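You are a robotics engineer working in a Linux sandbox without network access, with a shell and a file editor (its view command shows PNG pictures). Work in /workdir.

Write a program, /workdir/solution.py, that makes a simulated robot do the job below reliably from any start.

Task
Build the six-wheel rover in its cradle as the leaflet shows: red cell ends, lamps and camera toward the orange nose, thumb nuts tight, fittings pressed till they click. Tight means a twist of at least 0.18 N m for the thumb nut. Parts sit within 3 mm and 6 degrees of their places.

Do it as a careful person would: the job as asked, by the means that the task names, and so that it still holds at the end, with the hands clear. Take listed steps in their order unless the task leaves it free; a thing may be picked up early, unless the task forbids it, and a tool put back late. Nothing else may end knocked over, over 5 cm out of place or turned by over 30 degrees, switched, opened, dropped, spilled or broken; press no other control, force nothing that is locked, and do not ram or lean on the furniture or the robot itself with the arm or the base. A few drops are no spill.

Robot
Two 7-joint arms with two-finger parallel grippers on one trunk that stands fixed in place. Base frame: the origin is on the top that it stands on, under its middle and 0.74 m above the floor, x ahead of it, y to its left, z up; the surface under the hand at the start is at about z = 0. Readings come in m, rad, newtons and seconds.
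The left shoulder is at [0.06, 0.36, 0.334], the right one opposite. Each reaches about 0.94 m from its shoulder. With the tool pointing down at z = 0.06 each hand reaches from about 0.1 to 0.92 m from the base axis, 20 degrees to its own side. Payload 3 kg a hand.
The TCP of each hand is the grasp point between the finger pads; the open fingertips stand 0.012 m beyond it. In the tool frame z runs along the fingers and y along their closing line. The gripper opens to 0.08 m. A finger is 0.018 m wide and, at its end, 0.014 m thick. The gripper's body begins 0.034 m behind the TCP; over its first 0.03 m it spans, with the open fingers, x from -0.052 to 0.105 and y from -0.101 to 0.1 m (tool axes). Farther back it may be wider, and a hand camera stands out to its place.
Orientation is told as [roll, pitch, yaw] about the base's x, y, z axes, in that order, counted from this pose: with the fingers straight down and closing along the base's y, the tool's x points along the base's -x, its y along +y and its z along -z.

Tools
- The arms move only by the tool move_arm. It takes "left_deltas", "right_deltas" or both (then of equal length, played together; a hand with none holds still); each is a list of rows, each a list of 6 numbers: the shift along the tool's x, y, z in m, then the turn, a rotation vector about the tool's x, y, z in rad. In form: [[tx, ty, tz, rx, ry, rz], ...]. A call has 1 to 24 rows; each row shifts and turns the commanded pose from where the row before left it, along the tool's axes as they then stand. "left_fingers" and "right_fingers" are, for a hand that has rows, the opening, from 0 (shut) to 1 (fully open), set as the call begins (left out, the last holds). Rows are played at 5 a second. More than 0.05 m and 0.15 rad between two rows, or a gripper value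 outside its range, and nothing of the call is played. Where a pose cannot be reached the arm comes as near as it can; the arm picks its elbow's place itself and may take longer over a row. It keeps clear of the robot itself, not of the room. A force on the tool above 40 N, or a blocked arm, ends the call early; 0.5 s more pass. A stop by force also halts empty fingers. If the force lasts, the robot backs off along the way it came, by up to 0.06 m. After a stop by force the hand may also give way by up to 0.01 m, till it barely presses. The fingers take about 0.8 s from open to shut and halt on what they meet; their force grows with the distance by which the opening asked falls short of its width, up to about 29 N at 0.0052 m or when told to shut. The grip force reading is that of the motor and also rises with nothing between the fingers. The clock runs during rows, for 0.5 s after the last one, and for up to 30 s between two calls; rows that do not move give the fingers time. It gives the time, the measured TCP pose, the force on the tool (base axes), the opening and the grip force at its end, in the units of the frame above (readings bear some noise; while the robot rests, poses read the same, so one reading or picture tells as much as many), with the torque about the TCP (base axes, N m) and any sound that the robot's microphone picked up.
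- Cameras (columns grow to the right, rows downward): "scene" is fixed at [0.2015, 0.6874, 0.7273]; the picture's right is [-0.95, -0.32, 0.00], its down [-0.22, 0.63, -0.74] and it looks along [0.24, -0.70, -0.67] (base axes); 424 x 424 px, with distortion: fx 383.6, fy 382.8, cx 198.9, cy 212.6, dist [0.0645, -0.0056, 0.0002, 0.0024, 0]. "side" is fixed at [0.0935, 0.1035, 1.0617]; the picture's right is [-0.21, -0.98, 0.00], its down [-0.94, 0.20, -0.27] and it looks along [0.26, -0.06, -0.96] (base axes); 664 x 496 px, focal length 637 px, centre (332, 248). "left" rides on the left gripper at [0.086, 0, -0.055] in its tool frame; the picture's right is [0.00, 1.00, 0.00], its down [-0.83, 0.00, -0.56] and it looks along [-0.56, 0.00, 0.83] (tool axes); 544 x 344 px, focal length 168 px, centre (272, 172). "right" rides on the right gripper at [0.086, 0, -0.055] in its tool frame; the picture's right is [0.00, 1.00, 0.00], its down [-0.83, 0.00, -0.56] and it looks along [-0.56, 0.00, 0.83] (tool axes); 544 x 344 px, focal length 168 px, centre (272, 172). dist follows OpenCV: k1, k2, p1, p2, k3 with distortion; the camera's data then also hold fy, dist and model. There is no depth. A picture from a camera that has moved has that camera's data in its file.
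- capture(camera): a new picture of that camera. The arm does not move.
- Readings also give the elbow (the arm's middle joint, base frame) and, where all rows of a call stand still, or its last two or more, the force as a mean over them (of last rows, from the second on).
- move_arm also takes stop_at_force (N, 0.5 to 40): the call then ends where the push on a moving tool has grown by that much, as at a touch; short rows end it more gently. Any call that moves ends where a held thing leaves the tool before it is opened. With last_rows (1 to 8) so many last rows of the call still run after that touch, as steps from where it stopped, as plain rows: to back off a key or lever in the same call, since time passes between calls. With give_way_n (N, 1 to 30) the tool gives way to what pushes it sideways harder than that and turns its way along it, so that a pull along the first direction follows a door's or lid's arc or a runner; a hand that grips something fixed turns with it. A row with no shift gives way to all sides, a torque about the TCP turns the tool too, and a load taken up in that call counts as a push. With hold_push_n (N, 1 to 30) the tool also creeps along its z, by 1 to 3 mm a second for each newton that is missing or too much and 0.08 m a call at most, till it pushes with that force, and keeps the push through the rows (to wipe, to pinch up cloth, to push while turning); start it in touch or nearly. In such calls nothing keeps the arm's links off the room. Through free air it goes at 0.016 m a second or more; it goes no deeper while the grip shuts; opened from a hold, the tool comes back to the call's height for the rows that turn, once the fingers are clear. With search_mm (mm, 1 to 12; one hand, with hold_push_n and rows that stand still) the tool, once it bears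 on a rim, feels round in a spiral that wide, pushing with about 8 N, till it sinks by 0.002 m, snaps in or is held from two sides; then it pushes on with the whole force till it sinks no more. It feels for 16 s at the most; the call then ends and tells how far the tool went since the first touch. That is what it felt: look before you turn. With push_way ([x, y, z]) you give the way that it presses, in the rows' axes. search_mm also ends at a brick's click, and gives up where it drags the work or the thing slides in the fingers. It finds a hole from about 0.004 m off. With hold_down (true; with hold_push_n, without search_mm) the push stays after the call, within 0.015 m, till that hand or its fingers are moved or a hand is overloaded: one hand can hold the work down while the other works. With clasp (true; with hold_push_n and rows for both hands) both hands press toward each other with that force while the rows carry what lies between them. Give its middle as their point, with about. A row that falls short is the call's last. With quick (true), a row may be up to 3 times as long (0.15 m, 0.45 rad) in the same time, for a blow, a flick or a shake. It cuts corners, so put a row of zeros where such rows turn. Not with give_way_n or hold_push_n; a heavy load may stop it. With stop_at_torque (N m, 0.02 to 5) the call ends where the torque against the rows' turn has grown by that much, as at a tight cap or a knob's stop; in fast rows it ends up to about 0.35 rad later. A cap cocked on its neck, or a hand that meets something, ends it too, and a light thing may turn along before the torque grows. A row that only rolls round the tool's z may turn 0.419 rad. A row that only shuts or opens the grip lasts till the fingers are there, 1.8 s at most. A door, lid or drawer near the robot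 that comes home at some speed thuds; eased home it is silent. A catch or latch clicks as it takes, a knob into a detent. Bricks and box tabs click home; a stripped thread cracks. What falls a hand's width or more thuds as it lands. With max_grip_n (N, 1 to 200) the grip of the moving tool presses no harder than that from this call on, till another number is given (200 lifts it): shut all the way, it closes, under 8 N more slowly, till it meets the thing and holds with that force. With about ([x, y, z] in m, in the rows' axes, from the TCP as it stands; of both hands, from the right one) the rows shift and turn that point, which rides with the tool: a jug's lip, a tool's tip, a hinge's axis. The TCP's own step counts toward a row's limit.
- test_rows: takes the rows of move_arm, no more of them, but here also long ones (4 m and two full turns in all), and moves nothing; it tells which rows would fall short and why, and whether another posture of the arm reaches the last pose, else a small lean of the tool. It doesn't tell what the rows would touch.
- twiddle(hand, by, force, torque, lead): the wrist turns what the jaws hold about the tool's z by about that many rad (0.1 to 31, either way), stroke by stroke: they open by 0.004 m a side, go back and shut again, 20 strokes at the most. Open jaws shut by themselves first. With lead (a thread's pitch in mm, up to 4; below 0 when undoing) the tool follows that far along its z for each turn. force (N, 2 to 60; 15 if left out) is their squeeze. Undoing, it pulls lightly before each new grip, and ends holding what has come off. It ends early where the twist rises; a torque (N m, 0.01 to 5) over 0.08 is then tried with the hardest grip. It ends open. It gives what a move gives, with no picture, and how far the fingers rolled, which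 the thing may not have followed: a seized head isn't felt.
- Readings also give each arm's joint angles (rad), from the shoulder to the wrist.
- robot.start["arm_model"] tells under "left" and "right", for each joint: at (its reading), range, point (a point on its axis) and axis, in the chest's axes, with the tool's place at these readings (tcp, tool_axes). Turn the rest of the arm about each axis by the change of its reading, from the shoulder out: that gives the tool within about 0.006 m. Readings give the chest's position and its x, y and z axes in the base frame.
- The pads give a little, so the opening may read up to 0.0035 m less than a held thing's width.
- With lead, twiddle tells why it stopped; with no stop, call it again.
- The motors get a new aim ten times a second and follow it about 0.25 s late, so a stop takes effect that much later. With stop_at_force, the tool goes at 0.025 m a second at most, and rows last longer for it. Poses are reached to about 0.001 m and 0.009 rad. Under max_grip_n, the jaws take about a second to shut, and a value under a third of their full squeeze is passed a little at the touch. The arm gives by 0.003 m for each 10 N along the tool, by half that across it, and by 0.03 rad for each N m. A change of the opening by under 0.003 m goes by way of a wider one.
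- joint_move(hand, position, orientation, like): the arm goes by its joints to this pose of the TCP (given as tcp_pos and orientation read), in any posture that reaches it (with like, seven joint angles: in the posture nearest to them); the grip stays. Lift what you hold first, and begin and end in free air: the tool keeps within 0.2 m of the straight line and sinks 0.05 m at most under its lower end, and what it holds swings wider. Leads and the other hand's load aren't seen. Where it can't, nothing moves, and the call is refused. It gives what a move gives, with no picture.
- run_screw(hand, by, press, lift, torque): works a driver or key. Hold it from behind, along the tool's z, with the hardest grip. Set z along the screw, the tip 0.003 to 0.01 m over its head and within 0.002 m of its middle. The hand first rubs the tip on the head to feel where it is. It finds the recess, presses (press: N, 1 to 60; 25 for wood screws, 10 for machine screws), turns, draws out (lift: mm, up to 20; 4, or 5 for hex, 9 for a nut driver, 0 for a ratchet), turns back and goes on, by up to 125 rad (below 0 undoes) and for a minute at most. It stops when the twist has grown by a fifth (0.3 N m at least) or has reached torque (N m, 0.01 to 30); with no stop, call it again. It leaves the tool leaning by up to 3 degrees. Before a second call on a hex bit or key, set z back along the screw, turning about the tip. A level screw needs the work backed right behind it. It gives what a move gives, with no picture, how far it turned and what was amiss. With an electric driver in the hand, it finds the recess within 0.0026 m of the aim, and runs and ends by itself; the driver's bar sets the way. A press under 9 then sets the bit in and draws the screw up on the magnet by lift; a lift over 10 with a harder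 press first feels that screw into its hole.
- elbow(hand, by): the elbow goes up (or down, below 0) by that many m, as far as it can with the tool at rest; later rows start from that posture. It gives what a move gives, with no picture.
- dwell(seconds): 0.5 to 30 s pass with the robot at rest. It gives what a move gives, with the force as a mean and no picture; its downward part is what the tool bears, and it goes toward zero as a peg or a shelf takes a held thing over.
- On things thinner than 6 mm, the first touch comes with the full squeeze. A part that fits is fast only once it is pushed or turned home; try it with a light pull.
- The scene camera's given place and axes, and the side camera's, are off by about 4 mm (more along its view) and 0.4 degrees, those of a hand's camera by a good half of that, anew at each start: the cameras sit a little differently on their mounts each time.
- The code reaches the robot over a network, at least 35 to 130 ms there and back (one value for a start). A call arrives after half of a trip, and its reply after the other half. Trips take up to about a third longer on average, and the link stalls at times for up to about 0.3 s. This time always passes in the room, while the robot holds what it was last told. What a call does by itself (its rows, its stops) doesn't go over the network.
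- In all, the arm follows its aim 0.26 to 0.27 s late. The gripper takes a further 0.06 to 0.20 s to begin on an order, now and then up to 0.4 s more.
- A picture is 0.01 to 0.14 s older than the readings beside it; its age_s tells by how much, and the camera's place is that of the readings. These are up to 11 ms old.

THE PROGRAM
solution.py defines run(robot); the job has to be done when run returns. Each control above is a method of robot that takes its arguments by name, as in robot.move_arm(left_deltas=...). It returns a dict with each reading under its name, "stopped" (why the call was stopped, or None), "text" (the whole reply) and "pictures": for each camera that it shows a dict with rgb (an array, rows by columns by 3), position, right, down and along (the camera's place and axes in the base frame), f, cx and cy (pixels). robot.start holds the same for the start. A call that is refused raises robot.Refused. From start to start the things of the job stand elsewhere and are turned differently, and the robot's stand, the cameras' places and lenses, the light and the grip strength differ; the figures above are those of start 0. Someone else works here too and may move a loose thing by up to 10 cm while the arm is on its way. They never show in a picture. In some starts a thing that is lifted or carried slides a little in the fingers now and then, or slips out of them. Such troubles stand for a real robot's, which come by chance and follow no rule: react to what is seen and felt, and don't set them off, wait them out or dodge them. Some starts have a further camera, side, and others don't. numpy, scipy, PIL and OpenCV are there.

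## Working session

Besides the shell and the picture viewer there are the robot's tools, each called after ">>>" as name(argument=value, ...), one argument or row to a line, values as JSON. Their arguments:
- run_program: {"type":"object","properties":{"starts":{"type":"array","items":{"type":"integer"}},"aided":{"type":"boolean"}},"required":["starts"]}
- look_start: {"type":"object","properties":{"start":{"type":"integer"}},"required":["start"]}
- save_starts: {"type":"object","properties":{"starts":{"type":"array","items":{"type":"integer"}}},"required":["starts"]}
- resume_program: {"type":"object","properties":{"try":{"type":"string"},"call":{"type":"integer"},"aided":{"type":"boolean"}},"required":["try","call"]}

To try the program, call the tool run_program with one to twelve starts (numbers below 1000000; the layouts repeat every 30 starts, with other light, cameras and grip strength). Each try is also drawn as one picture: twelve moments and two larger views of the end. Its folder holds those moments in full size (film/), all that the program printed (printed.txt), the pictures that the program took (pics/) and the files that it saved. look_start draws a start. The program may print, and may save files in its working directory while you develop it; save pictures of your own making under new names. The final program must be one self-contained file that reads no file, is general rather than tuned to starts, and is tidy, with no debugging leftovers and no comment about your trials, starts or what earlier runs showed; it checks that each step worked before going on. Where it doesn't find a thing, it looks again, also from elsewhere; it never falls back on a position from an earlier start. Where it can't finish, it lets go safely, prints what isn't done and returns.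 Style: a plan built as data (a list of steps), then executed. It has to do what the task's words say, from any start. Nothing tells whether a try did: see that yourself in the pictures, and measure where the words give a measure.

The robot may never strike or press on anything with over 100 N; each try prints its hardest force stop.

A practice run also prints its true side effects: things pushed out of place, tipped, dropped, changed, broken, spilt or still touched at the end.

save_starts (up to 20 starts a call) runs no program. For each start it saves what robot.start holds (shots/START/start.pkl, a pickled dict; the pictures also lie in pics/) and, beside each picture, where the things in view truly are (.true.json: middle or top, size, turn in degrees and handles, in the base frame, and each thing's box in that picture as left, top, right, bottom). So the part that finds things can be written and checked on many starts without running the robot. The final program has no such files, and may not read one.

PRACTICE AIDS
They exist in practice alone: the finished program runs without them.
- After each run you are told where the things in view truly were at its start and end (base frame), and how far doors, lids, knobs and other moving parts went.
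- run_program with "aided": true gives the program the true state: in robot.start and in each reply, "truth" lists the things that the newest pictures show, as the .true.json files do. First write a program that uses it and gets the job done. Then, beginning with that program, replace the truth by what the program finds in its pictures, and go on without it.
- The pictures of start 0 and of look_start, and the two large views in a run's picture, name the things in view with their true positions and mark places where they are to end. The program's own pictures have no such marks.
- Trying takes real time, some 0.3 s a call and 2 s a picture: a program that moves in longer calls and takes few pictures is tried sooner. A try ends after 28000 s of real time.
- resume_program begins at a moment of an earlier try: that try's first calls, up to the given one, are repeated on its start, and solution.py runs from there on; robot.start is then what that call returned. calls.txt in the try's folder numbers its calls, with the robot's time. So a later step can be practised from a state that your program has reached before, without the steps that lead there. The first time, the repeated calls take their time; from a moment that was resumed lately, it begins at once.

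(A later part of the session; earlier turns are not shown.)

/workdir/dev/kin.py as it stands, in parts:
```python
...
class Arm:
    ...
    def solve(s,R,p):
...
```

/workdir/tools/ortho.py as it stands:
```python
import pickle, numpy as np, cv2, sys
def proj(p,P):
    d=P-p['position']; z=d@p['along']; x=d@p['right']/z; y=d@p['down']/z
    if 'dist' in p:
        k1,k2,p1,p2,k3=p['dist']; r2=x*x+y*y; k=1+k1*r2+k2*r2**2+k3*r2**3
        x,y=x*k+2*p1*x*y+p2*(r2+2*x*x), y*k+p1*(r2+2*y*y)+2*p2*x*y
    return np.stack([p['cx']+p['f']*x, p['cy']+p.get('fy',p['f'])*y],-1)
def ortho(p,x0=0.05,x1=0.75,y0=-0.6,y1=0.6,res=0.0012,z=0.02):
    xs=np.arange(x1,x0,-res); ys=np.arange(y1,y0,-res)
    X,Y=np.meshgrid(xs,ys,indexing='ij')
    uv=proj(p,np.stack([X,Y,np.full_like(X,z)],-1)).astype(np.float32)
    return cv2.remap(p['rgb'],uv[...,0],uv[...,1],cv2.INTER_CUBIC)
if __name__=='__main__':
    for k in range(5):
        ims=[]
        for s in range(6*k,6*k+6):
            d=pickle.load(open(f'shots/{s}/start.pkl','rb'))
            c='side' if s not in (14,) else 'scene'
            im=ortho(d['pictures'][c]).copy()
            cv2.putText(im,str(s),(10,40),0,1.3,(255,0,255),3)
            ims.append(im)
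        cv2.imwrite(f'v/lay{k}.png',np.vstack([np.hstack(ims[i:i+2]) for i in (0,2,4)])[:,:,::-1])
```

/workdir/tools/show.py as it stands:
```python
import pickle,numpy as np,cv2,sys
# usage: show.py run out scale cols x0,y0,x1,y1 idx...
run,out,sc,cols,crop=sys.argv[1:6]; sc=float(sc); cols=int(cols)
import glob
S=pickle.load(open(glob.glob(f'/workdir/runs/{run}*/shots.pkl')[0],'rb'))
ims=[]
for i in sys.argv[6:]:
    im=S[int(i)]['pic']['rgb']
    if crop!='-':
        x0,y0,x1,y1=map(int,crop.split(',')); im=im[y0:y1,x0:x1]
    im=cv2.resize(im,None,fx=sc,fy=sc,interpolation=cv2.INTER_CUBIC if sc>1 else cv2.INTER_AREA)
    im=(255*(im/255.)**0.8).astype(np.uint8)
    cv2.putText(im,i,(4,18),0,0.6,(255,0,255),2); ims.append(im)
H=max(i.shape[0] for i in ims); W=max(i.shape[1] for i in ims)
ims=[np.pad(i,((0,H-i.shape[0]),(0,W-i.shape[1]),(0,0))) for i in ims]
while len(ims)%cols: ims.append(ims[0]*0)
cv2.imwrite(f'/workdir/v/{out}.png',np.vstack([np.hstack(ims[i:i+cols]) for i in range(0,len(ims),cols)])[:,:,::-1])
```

>>> run_program(
  starts=[0],
)

```text
start 0: the program ran to its end; ended at 140 s after 123 calls; force stops 0; side effects: none; picture: runs/007_start0/film.png
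truly, at the start (base frame, m): rover deck middle [0.487, 0.009, 0.036], turned -90.0 degrees; sample canister middle [0.509, -0.293, 0.027], turned 164.0 degrees; green cell middle [0.388, 0.318, 0.019], turned 149.0 degrees; green cell middle [0.17, 0.27, 0.009], turned 127.0 degrees; yellow wheel unit middle [0.566, 0.287, 0.026], turned 148.0 degrees; yellow wheel unit middle [0.313, 0.275, 0.039], turned -90.0 degrees; yellow wheel unit middle [0.226, 0.115, 0.029], turned -84.0 degrees; blue wheel unit middle [0.192, -0.062, 0.026], turned -9.0 degrees; blue wheel unit middle [0.399, -0.195, 0.039], turned -178.0 degrees; blue wheel unit middle [0.218, -0.118, 0.029], turned 89.0 degrees; headlamp bar middle [0.244, -0.345, 0.019], turned 39.0 degrees; rear bumper middle [0.276, 0.18, 0.018], turned -60.0 degrees; thumb nut middle [0.471, 0.34, 0.017], turned -23.0 degrees; thumb nut middle [0.375, 0.229, 0.017], turned -10.0 degrees; camera mast middle [0.5, -0.18, 0.055], turned -90.0 degrees; rover camera middle [0.378, -0.336, 0.021], turned 92.0 degrees
truly, at the end (base frame, m): rover deck middle [0.487, 0.009, 0.036], turned -90.0 degrees; sample canister middle [0.509, -0.293, 0.027], turned 164.0 degrees; green cell middle [0.388, 0.318, 0.019], turned 149.0 degrees; green cell middle [0.17, 0.27, 0.009], turned 127.0 degrees; yellow wheel unit middle [0.563, 0.395, 0.029], turned -147.0 degrees; yellow wheel unit middle [0.313, 0.275, 0.039], turned -90.0 degrees; yellow wheel unit middle [0.226, 0.115, 0.029], turned -84.0 degrees; blue wheel unit middle [0.192, -0.062, 0.026], turned -9.0 degrees; blue wheel unit middle [0.399, -0.195, 0.039], turned -178.0 degrees; blue wheel unit middle [0.218, -0.118, 0.029], turned 89.0 degrees; headlamp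 bar middle [0.244, -0.345, 0.019], turned 39.0 degrees; rear bumper middle [0.276, 0.18, 0.018], turned -60.0 degrees; thumb nut middle [0.471, 0.34, 0.017], turned -23.0 degrees; thumb nut middle [0.375, 0.229, 0.017], turned -10.0 degrees; camera mast middle [0.5, -0.18, 0.055], turned -90.0 degrees; rover camera middle [0.378, -0.336, 0.021], turned 92.0 degrees
] [ 0.07  0.   -0.07 -0.    0.01  0.01 -0.01] 97.6 1.6 
cap 40 left bin real 1.1
left [0.45 0.28 0.25] [-0.1 -0.6  0.2] [-0.07 -0.    0.08  0.    0.    0.   -0.  ] 99.0 1.1 
cap 41 left high real 0.7
left [0.58  0.28  0.125] [0.6 0.1 0. ] [ 0.01  0.   -0.01 -0.    0.    0.01 -0.  ] 100.7 1.0 
cap 42 left sweep real 0.6
left [0.58  0.2   0.125] [ 0.   0.3 -0.2] [-0.  0.  0. -0. -0.  0.  0.] 101.7 0.8 
cap 43 left sweep real 0.6
left [0.58  0.12  0.125] [-0.5  1.5 -0.5] [-0.01 -0.    0.01  0.   -0.01 -0.    0.  ] 103.5 1.2 
cap 44 left sweep real 0.9
left [0.58  0.04  0.125] [0.3 0.2 0.2] [-0. -0.  0. -0. -0.  0.  0.] 104.6 0.7 
cap 45 left sweep real 0.5
left [0.47  0.04  0.125] [ 0.6 -0.1 -0.5] [-0.02  0.    0.02 -0.   -0.01 -0.    0.  ] 106.9 1.3 
cap 46 left sweep real 0.8
left [0.47  0.12  0.125] [-0.3  0.2 -0.1] [ 0.02  0.   -0.02  0.    0.01  0.   -0.01] 108.0 0.8 
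cap 47 left sweep real 0.7
left [0.47  0.2   0.125] [-0.2 -0.4  0.3] [-0. -0.  0.  0. -0.  0.  0.] 109.8 1.2 
cap 48 left sweep real 1.0
left [0.47  0.28  0.125] [-0.3 -0.2 -0.1] [-0.  0.  0.  0.  0.  0. -0.] 110.9 0.7 
cap 49 left sweep real 0.6
left [0.37  0.28  0.125] [ 0.6  0.5 -0.6] [-0.03  0.    0.03 -0.   -0.    0.   -0.  ] 113.0 1.2 
cap 50 left sweep real 0.7
left [0.37  0.2   0.125] [ 0.6  0.  -0.5] [-0.13  0.    0.13 -0.   -0.01 -0.    0.01] 114.3 0.7 
cap 51 left sweep real 0.7
left [0.37  0.12  0.125] [-0.3  0.3  0.1] [-0.03 -0.    0.03  0.   -0.   -0.    0.  ] 116.4 1.2 
cap 52 left sweep real 1.0
left [0.37  0.04  0.125] [ 0.4 -0.1 -0.1] [-0.02  0.    0.02 -0.   -0.01  0.    0.01] 117.5 0.8 
cap 53 left sweep real 0.6
left [0.28  0.04  0.125] [-0.2  0.7 -0.1] [-0.12 -0.    0.12  0.   -0.01 -0.01  0.01] 118.8 0.9 
cap 54 left sweep real 0.7
left [0.28  0.12  0.125] [-0.1  0.6  0. ] [-0.07 -0.    0.07  0.    0.   -0.   -0.  ] 120.0 0.9 
cap 55 left sweep real 0.8
left [0.38 0.1  0.13] [0.3 0.9 0.2] [-0.09  0.    0.08  0.   -0.    0.   -0.  ] 122.2 1.6 
cap 56 left chassis real 0.8
left [0.38 0.   0.13] [0.1 0.7 0.1] [-0.03  0.    0.03 -0.   -0.01  0.01  0.01] 123.5 0.9 
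cap 57 left chassis real 1.0
left [0.38 0.1  0.13] [-0.1  0.9  0. ] [ 0.09 -0.   -0.1   0.   -0.   -0.    0.01] 127.4 2.5 
cap 58 left chassis real 0.8
left [0.38 0.   0.13] [-0.6  0.8  0. ] [-0.    0.01 -0.    0.    0.   -0.01 -0.  ] 134.8 5.1 
cap 59 left chassis real 1.2
left [0.4 0.2 0.3] [ 0.   0.5 -0.1] [ 0.01 -0.   -0.01  0.   -0.01 -0.    0.  ] 140.4 4.2 
cap 60 left high real 0.8
real 153.3090603351593
```

```bash
cd /workdir; pkill -f "sleep 20"; tail -12 /tmp/top.log; grep -v ^cap runs/007_start0/printed.txt | head -24;  grep -E "refused|no ik" runs/007_start0/printed.txt
```

```text
    2 root      20   0       0      0      0 S   0.0   0.0   0:00.00 kthreadd
17:53:29
%Cpu(s):  0.0 us,  2.4 sy,  0.0 ni, 97.6 id,  0.0 wa,  0.0 hi,  0.0 si,  0.0 st 
    1 root      10 -10   66816  14316  10044 S   0.0   0.4   0:04.51 process_a+
    2 root      20   0       0      0      0 S   0.0   0.0   0:00.00 kthreadd
    3 root      20   0       0      0      0 S   0.0   0.0   0:00.00 pool_work+
17:53:49
%Cpu(s):  0.0 us,  2.4 sy,  0.0 ni, 97.6 id,  0.0 wa,  0.0 hi,  0.0 si,  0.0 st 
    1 root      10 -10   66296  13808  10044 S   5.0   0.3   0:04.57 process_a+
    2 root      20   0       0      0      0 S   0.0   0.0   0:00.00 kthreadd
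    3 root      20   0       0      0      0 S   0.0   0.0   0:00.00 pool_work+
Terminated                 sleep 20
left [0.35 0.55 0.35] [-0.5 -0.1  0. ] [ 0.01 -0.   -0.   -0.   -0.    0.    0.01] 1.9 1.7 
right [ 0.45 -0.4   0.25] [-0.4 -0.2 -0.2] [ 0.18  0.   -0.18 -0.   -0.01  0.    0.01] 3.5 1.3 
right [ 0.58  -0.48   0.125] [-0.1 -0.7  0.3] [ 0.    0.   -0.01 -0.    0.    0.   -0.01] 5.2 1.4 
right [ 0.58  -0.4    0.125] [ 0.4  0.5 -0.3] [ 0.01  0.   -0.01 -0.    0.   -0.   -0.  ] 6.4 0.8 
right [ 0.58  -0.32   0.125] [-0.5  0.2 -0.5] [-0.   -0.    0.01  0.   -0.   -0.    0.  ] 7.5 0.8 
right [ 0.58  -0.24   0.125] [-0.3 -0.6 -0.4] [-0. -0. -0.  0. -0. -0. -0.] 9.3 1.3 
right [ 0.58  -0.16   0.125] [ 0.4 -0.4 -0.1] [-0.01 -0.    0.01  0.   -0.01 -0.    0.  ] 11.0 1.3 
right [ 0.58  -0.08   0.125] [-0.2  0.2  0.4] [ 0.01 -0.   -0.01  0.    0.   -0.   -0.  ] 12.1 1.0 
right [0.58  0.    0.125] [ 0.3 -0.1 -0.2] [-0.02 -0.    0.02  0.   -0.02 -0.    0.01] 13.2 4.7 
right [0.47  0.    0.125] [-0.2  0.  -0.2] [-0.02 -0.    0.02  0.   -0.01 -0.    0.  ] 14.8 7.8 
right [ 0.47  -0.08   0.125] [-0.2 -0.3  0. ] [ 0.01 -0.   -0.01  0.    0.01 -0.   -0.01] 16.0 0.7 
right [ 0.47  -0.16   0.125] [-0.5  0.4 -0.5] [-0. -0.  0.  0. -0. -0. -0.] 17.8 1.1 
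right [ 0.47  -0.24   0.125] [0.1 0.  0.1] [-0. -0.  0.  0.  0. -0. -0.] 18.9 0.7 
right [ 0.47  -0.32   0.125] [-0.2  1.1  0.5] [ 0.01 -0.   -0.    0.    0.   -0.   -0.  ] 19.9 0.7 
right [ 0.47  -0.4    0.125] [0.2 0.4 0.3] [ 0.01 -0.   -0.01 -0.    0.01  0.   -0.01] 21.0 0.7 
right [ 0.47  -0.48   0.125] [ 0.   0.1 -0.2] [ 0.   -0.   -0.    0.    0.   -0.   -0.01] 22.1 0.7 
right [ 0.37  -0.4    0.125] [ 0.2 -0.1 -0.3] [-0.06 -0.    0.06 -0.   -0.   -0.   -0.  ] 24.3 1.3 
right [ 0.37  -0.32   0.125] [-0.4 -0.7 -0.4] [-0.16 -0.    0.16  0.   -0.   -0.   -0.  ] 26.2 1.1 
right [ 0.37  -0.24   0.125] [ 0.2 -0.5 -0.3] [-0.26  0.    0.26  0.   -0.01 -0.    0.01] 27.7 1.0 
right [ 0.37  -0.16   0.125] [ 0.1 -0.1 -0.3] [-0.02 -0.    0.02  0.   -0.01 -0.    0.  ] 29.2 1.0 
right [ 0.37  -0.08   0.125] [ 0.  -0.  -0.6] [-0.02  0.    0.02 -0.   -0.01 -0.    0.  ] 30.2 0.7 
right [0.37  0.    0.125] [ 0.5 -0.4  0.1] [-0.02  0.    0.01 -0.   -0.01 -0.    0.  ] 31.3 0.7 
right [0.28  0.    0.125] [ 0.  -0.6  0.5] [-0.04 -0.    0.03  0.   -0.01 -0.01  0.  ] 32.5 0.7 
right [ 0.28  -0.08   0.125] [-0.1 -0.5  0.1] [-0.01 -0.    0.01  0.    0.   -0.01 -0.  ] 33.6 0.8 
```

```bash
cd /workdir; for p in $(pgrep -f "top -bn1"); do [ $p != $$ ] && kill $p; done 2>/dev/null; python3 -c "
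import pickle
S=pickle.load(open('runs/007_start0/shots.pkl','rb'))
print([(i,s['tag']) for i,s in enumerate(S) if s['tag']!='sweep'])"; python3 tools/show.py 007 a 1 3 - 32 33 34 35 36 37 38 39 40
```

```text
[(0, 'high'), (24, 'chassis'), (25, 'chassis'), (26, 'chassis'), (27, 'chassis'), (28, 'chassis'), (29, 'chassis'), (30, 'chassis'), (31, 'chassis'), (32, 'far'), (33, 'back'), (34, 'back'), (35, 'far'), (36, 'far'), (37, 'wall'), (38, 'high'), (39, 'bin'), (40, 'bin'), (41, 'high'), (56, 'chassis'), (57, 'chassis'), (58, 'chassis'), (59, 'chassis'), (60, 'high')]
```

View /workdir/v/a.png

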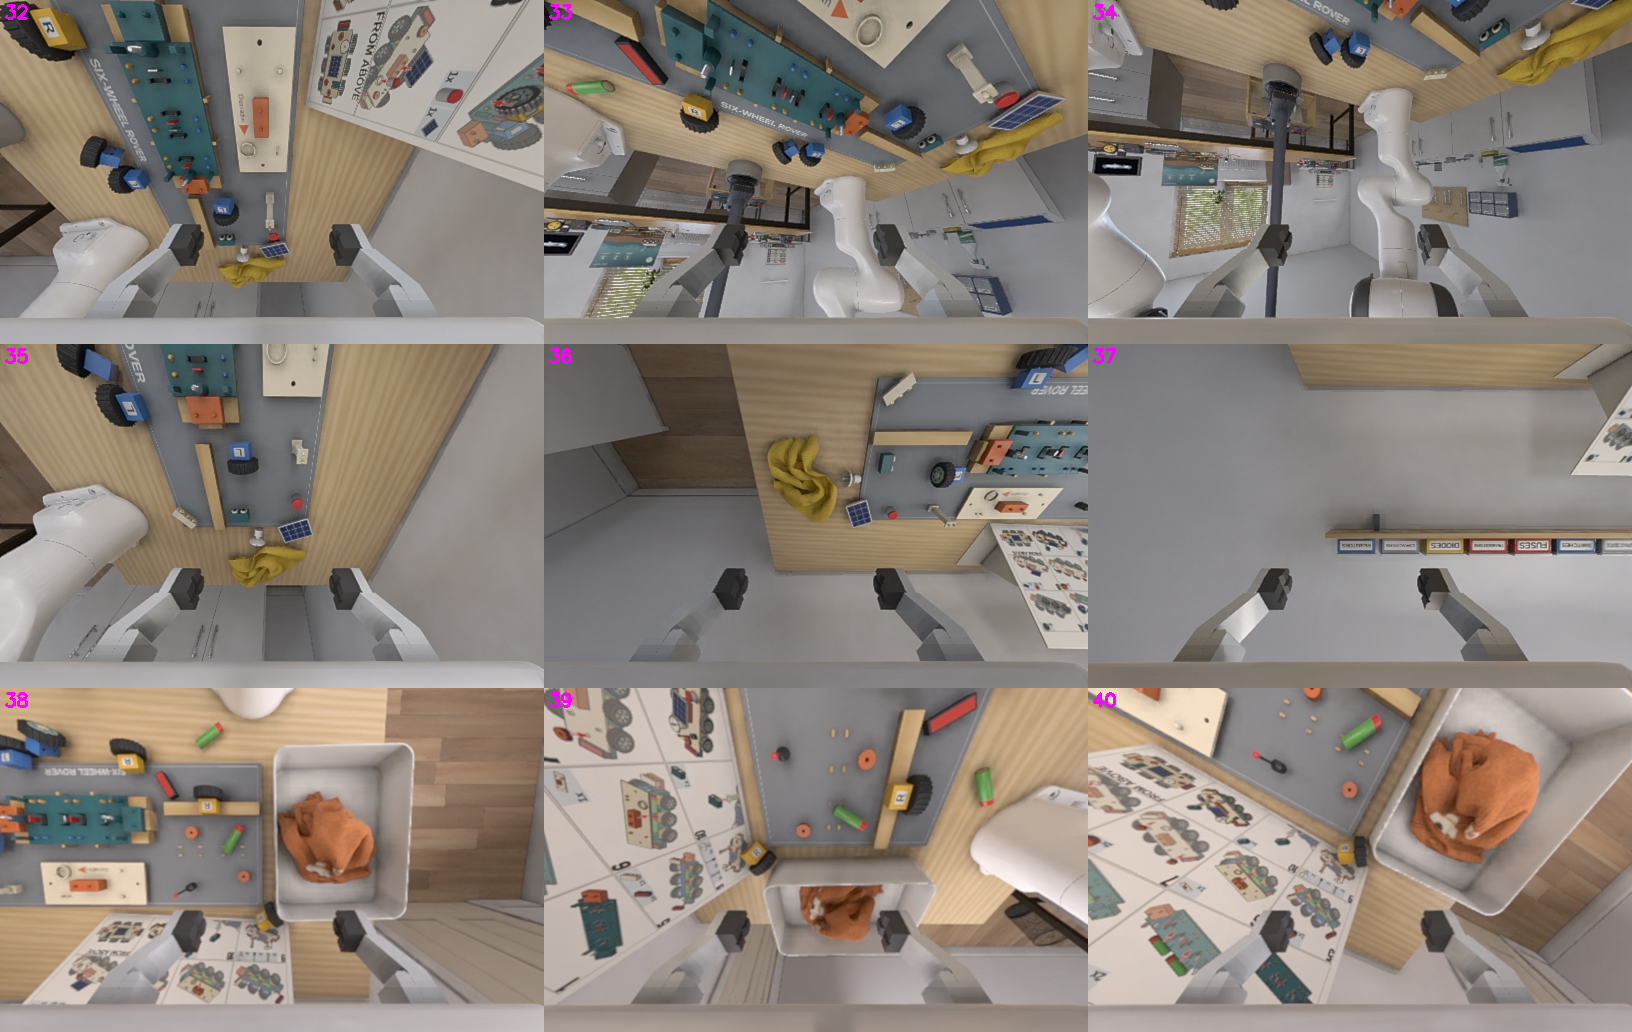

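```bash
cd /workdir; cat > tools/crop.py <<'E'
import pickle,numpy as np,cv2,sys,glob
sys.path.insert(0,'/workdir/tools')
from ortho import proj
def load(run): return pickle.load(open(glob.glob(f'/workdir/runs/{run}*/shots.pkl')[0],'rb'))
def virt(p,c,half,n):
    d=c-p['position']; D=np.linalg.norm(d); d=d/D
    up=np.array([0,0,1.]) if abs(d[2])<0.97 else np.array([1.,0,0])
    r=np.cross(d,up); r/=np.linalg.norm(r); dn=np.cross(d,r)
    g=(np.arange(n)-(n-1)/2)/(n/2)*half
    P=c+g[None,:,None]*r+g[:,None,None]*dn
    uv=proj(p,P).astype(np.float32)
    im=cv2.remap(p['rgb'],uv[...,0],uv[...,1],cv2.INTER_CUBIC)
    return (255*(im/255.)**0.8).astype(np.uint8),dict(position=p['position'],along=d,right=r,down=dn,f=D*n/2/half,cx=(n-1)/2,cy=(n-1)/2)
def pick(S,c,k,maxd=0.2):
    c=np.array(c); L=[]
    for i,s in enumerate(S):
        p=s['pic']; d=c-p['position']
        if d@p['along']<0.02: continue
        u,v=proj(p,c)
        if not(30<u<514 and 20<v<290) or (v>200 and (80<u<225 or 320<u<460)): continue
        D=np.linalg.norm(d)
        if D<maxd: L.append((d@p['along'],i,d/D))
    L.sort(key=lambda x:x[0]); out=[]
    for sep in (0.8,0.5,0.2):
        for l in L:
            if len(out)<k and all(np.linalg.norm(l[2]-o[2])>sep for o in out): out.append(l)
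    return [o[1] for o in out]
def strip(S,c,half,k=5,n=300,draw=None,idx=None):
    ims=[]
    for i in (idx or pick(S,c,k)):
        im,cam=virt(S[i]['pic'],np.array(c),half,n)
        if draw: draw(im,cam,i)
        cv2.putText(im,str(i),(3,14),0,0.5,(255,0,255),1); ims.append(im)
    while len(ims)<k: ims.append(np.zeros((n,n,3),np.uint8))
    return np.hstack(ims)
if __name__=='__main__':
    S=load('007')
    L=[((.399,-.195,.039),.045),((.218,-.118,.029),.045),((.378,-.336,.021),.03),((.244,-.345,.019),.035),((.5,-.18,.055),.055),((.509,-.293,.027),.028),((.515,-.385,.025),.055),((.415,-.415,.015),.035)]
    cv2.imwrite('/workdir/v/a.png',np.vstack([strip(S,c,h,6,240) for c,h in L])[:,:,::-1])
E
python3 tools/crop.py
```

```text
(no output)
```

View /workdir/v/a.png

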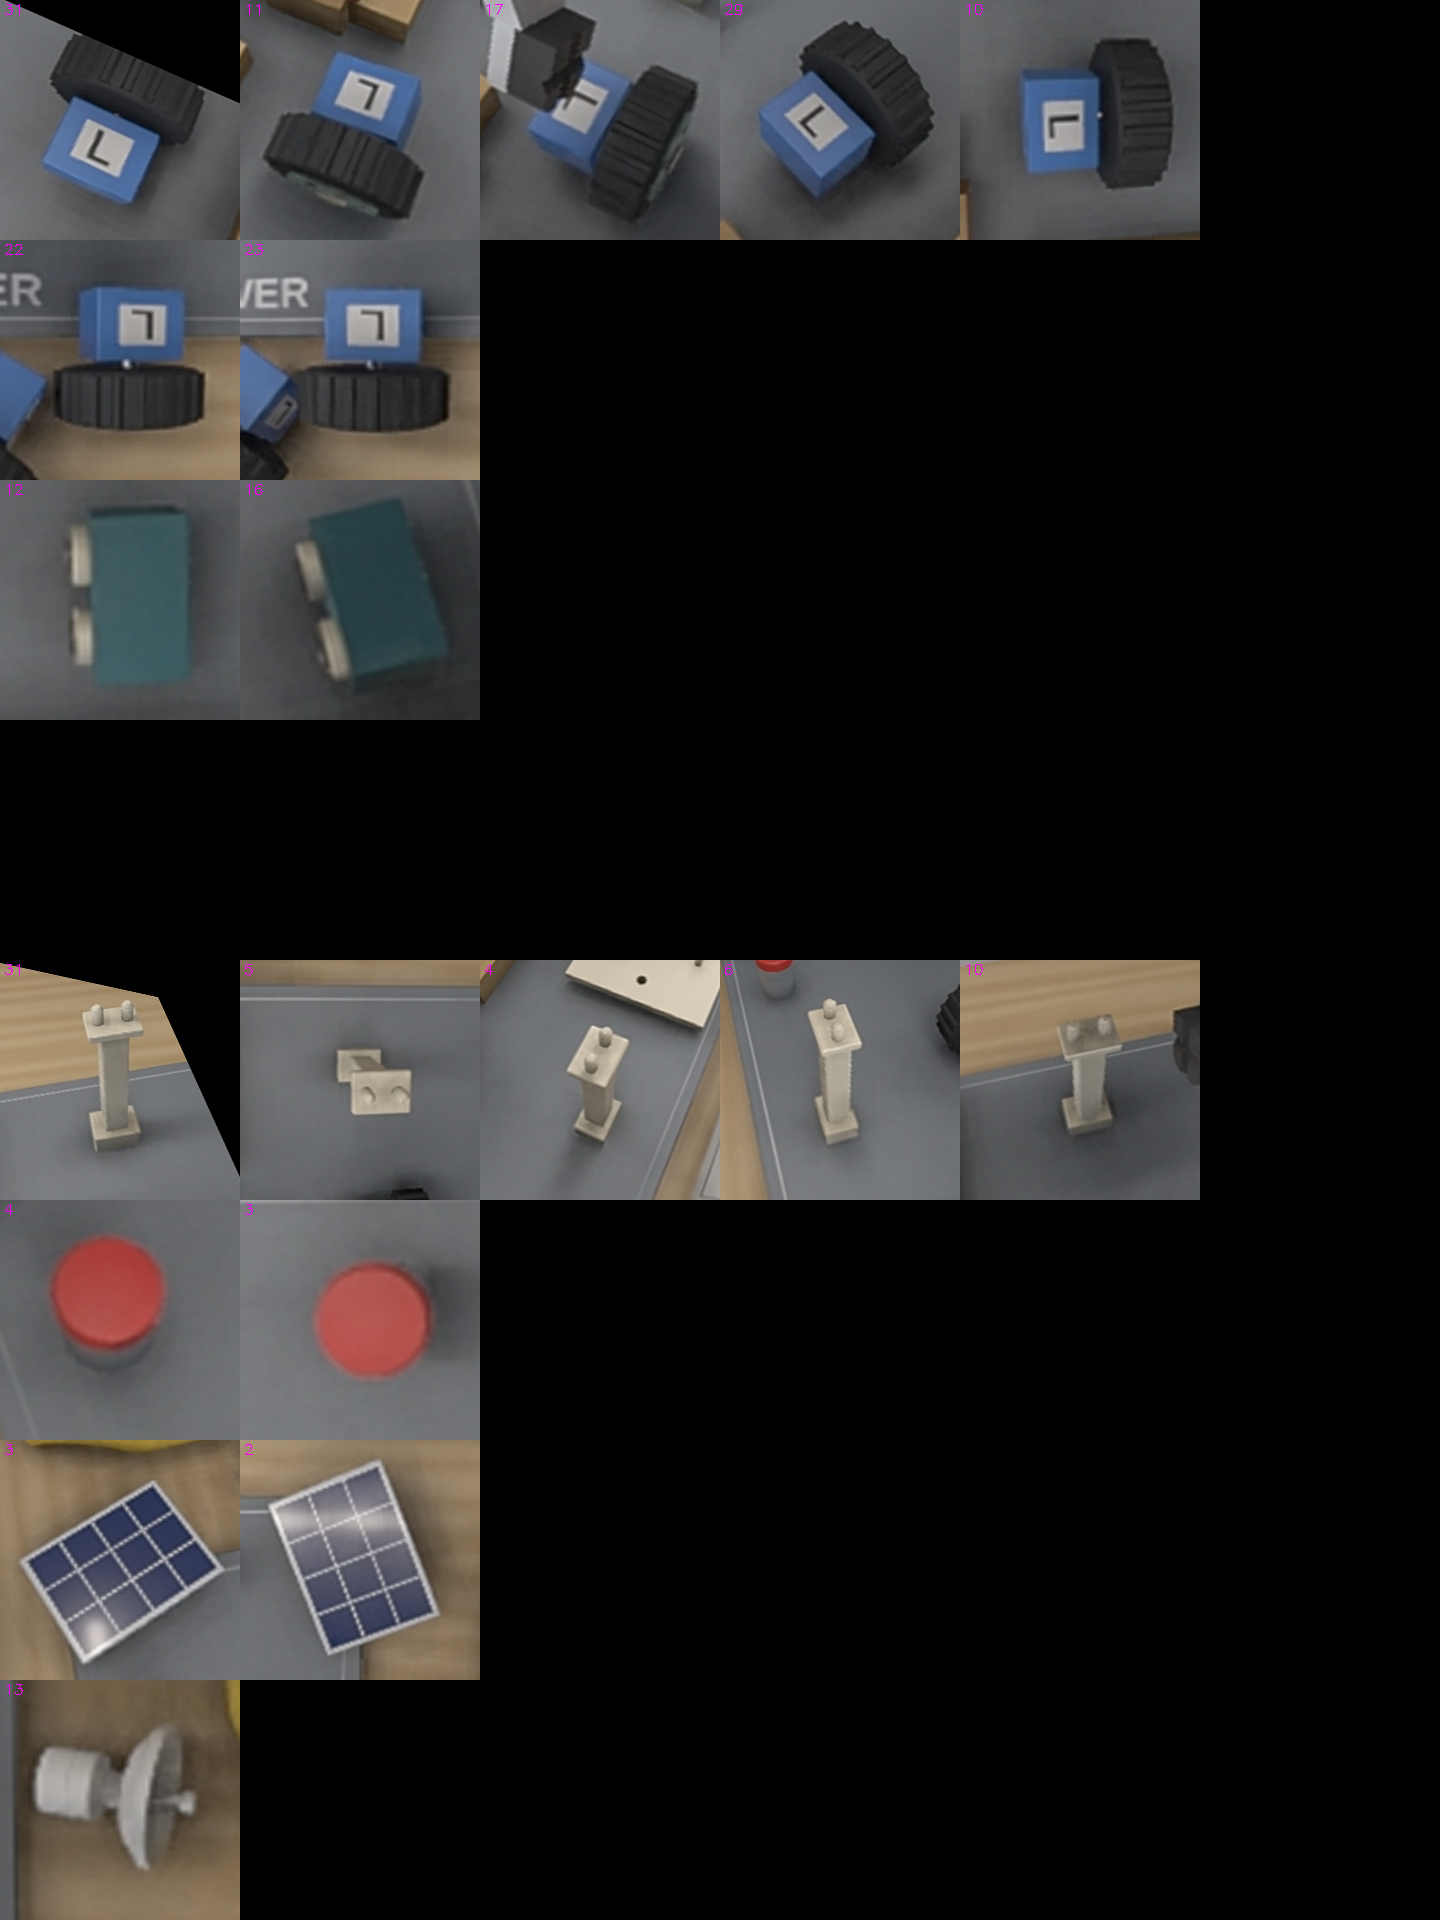

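```bash
cd /workdir; cat > tools/tri.py <<'E'
import sys; sys.path.insert(0,'/workdir/tools')
from crop import *
def ray(p,u,v):
    d=p['along']+p['right']*(u-p['cx'])/p['f']+p['down']*(v-p['cy'])/p['f']; return p['position'],d/np.linalg.norm(d)
def tri(rays):
    A=sum(np.eye(3)-np.outer(d,d) for o,d in rays); b=sum((np.eye(3)-np.outer(d,d))@o for o,d in rays)
    x=np.linalg.solve(A,b); return x,max(np.linalg.norm(np.cross(x-o,d)) for o,d in rays)
if __name__=='__main__':
    S=load('005')
    P=dict(y1=(415,234,462,1077),y2=(478,234,511,1077),y3=(645,234,647,1077),y4=(703,234,694,1077),y6=(926,236,878,1077),b1=(478,427,472,1266),
    stud1=(335,392,352,1153),stud2=(1008,393,985,1153),post1=(310,237,382,1045),post2=(1031,240,956,1047),post3=(413,461,395,1273),
    nose1=(230,272,295,1105),nose2=(360,264,390,1104),nose3=(305,409,304,1236),npeg=(262,313,314,1128),npeg2=(307,392,318,1207),rear=(1112,276,1044,1105),rear2=(1038,410,1034,1235),
    clip=(490,313,503,1142),clip2=(621,313,623,1142),clip3=(724,313,717,1142),deck1=(476,492,447,1382),deck2=(907,494,937,1386),h1=(636,572,623,1477),h2=(746,572,764,1477),h3=(637,598,623,1533),ring=(579,527,556,1430),
    rail=(192,213,251,1088),cr1=(233,187,330,1060),cr2=(1108,190,1012,1061),cr3=(991,434,997,1291),pin=(559,166,582,1038),pin2=(596,453,589,1307),red=(690,350,686,1170),white=(657,355,655,1170),red2=(452,350,468,1168),
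    plate=(675,182,675,1049),hpeg=(664,598,657,1515),mpeg=(577,592,543,1542),mpeg2=(597,592,571,1542),dpeg=(795,592,830,1543),whiptop=(1145,672,1347,1604),whipbase=(1060,570,1160,1503),mast=(275,690,82,1637),cellpin=(1080,429,1094,1304),cellpin2=(1060,460,1090,1344))
    for k,(a,b,c,d) in P.items():
        x,e=tri([ray(S[9]['pic'],(a+.5)/2.5-.5,(b+.5)/2.5-.5),ray(S[12]['pic'],(c+.5)/2.5-.5,(d-860+.5)/2.5-.5)])
        print(k,np.round([-x[1]*1000,(x[0]-.36)*1000,x[2]*1000],1),round(e*1000,1),end='; ')
E
python3 tools/tri.py
```

```text
y1 [ 83.9 -44.6  38.5] 0.3; y2 [ 64.9 -44.6  38.2] 0.1; y3 [ 12.9 -44.7  38. ] 0.2; y4 [ -5.2 -44.8  37.9] 0.3; y6 [-74.9 -44.6  38.6] 0.1; b1 [83.4 27.4 38.6] 0.3; stud1 [100.7  -8.3  74.3] 0.4; stud2 [-93.1  -8.6  74.1] 0.4; post1 [100.2 -46.9  58.7] 0.5; post2 [-92.4 -46.7  58.2] 0.7; post3 [100.1  29.1  58.9] 0.1; nose1 [146.3 -33.5  40.6] 0.1; nose2 [110.5 -34.8  35.5] 2.6; nose3 [144.2  15.8  44. ] 0.2; npeg [133.7 -23.   49.1] 0.9; npeg2 [133.7   5.4  49.5] 0.5; rear [-136.8  -33.5   41.6] 0.2; rear2 [-134.7   15.2   44.2] 0.2; clip [ 67.5 -20.   39.6] 0.8; clip2 [ 22.1 -20.2  39.6] 0.3; clip3 [-13.6 -20.3  39.4] 0.2; deck1 [107.   81.1  18.7] 0.1; deck2 [-118.    83.4   17.1] 0.0; h1 [ 23.5 112.1  44.3] 0.2; h2 [-32.9 112.   44.3] 0.5; h3 [ 24.5 138.2  41.5] 0.4; ring [ 55.8 101.6  23.8] 0.3; rail [180.7 -47.4  15.3] 4.6; cr1 [143.8 -56.1  26.3] 0.6; cr2 [-135.8  -56.3   25.5] 0.4; cr3 [-136.4   38.3   26.5] 0.9; pin [ 38.9 -62.4  30.5] 0.4; pin2 [38.3 44.5 33.3] 0.2; red [-1.8 -8.8 44.4] 0.0; white [ 9.6 -8.2 47.4] 0.1; red2 [79.6 -9.3 46. ] 0.4; plate [  2.9 -58.3  30.5] 0.4; hpeg [  9.4 123.7  51.3] 0.1; mpeg [ 62.3 152.1  28.1] 0.2; mpeg2 [ 50.1 152.2  27.9] 0.5; dpeg [-67.7 153.2  27.1] 0.0; whiptop [-213.5  133.4   82.2] 0.9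; whipbase [-219.9  136.1   23.8] 0.5; mast [186.6 140.4  87.1] 1.3; cellpin [-193.4   45.9   11. ] 0.3; cellpin2 [-193.1   64.9   11.2] 0.3; 
```

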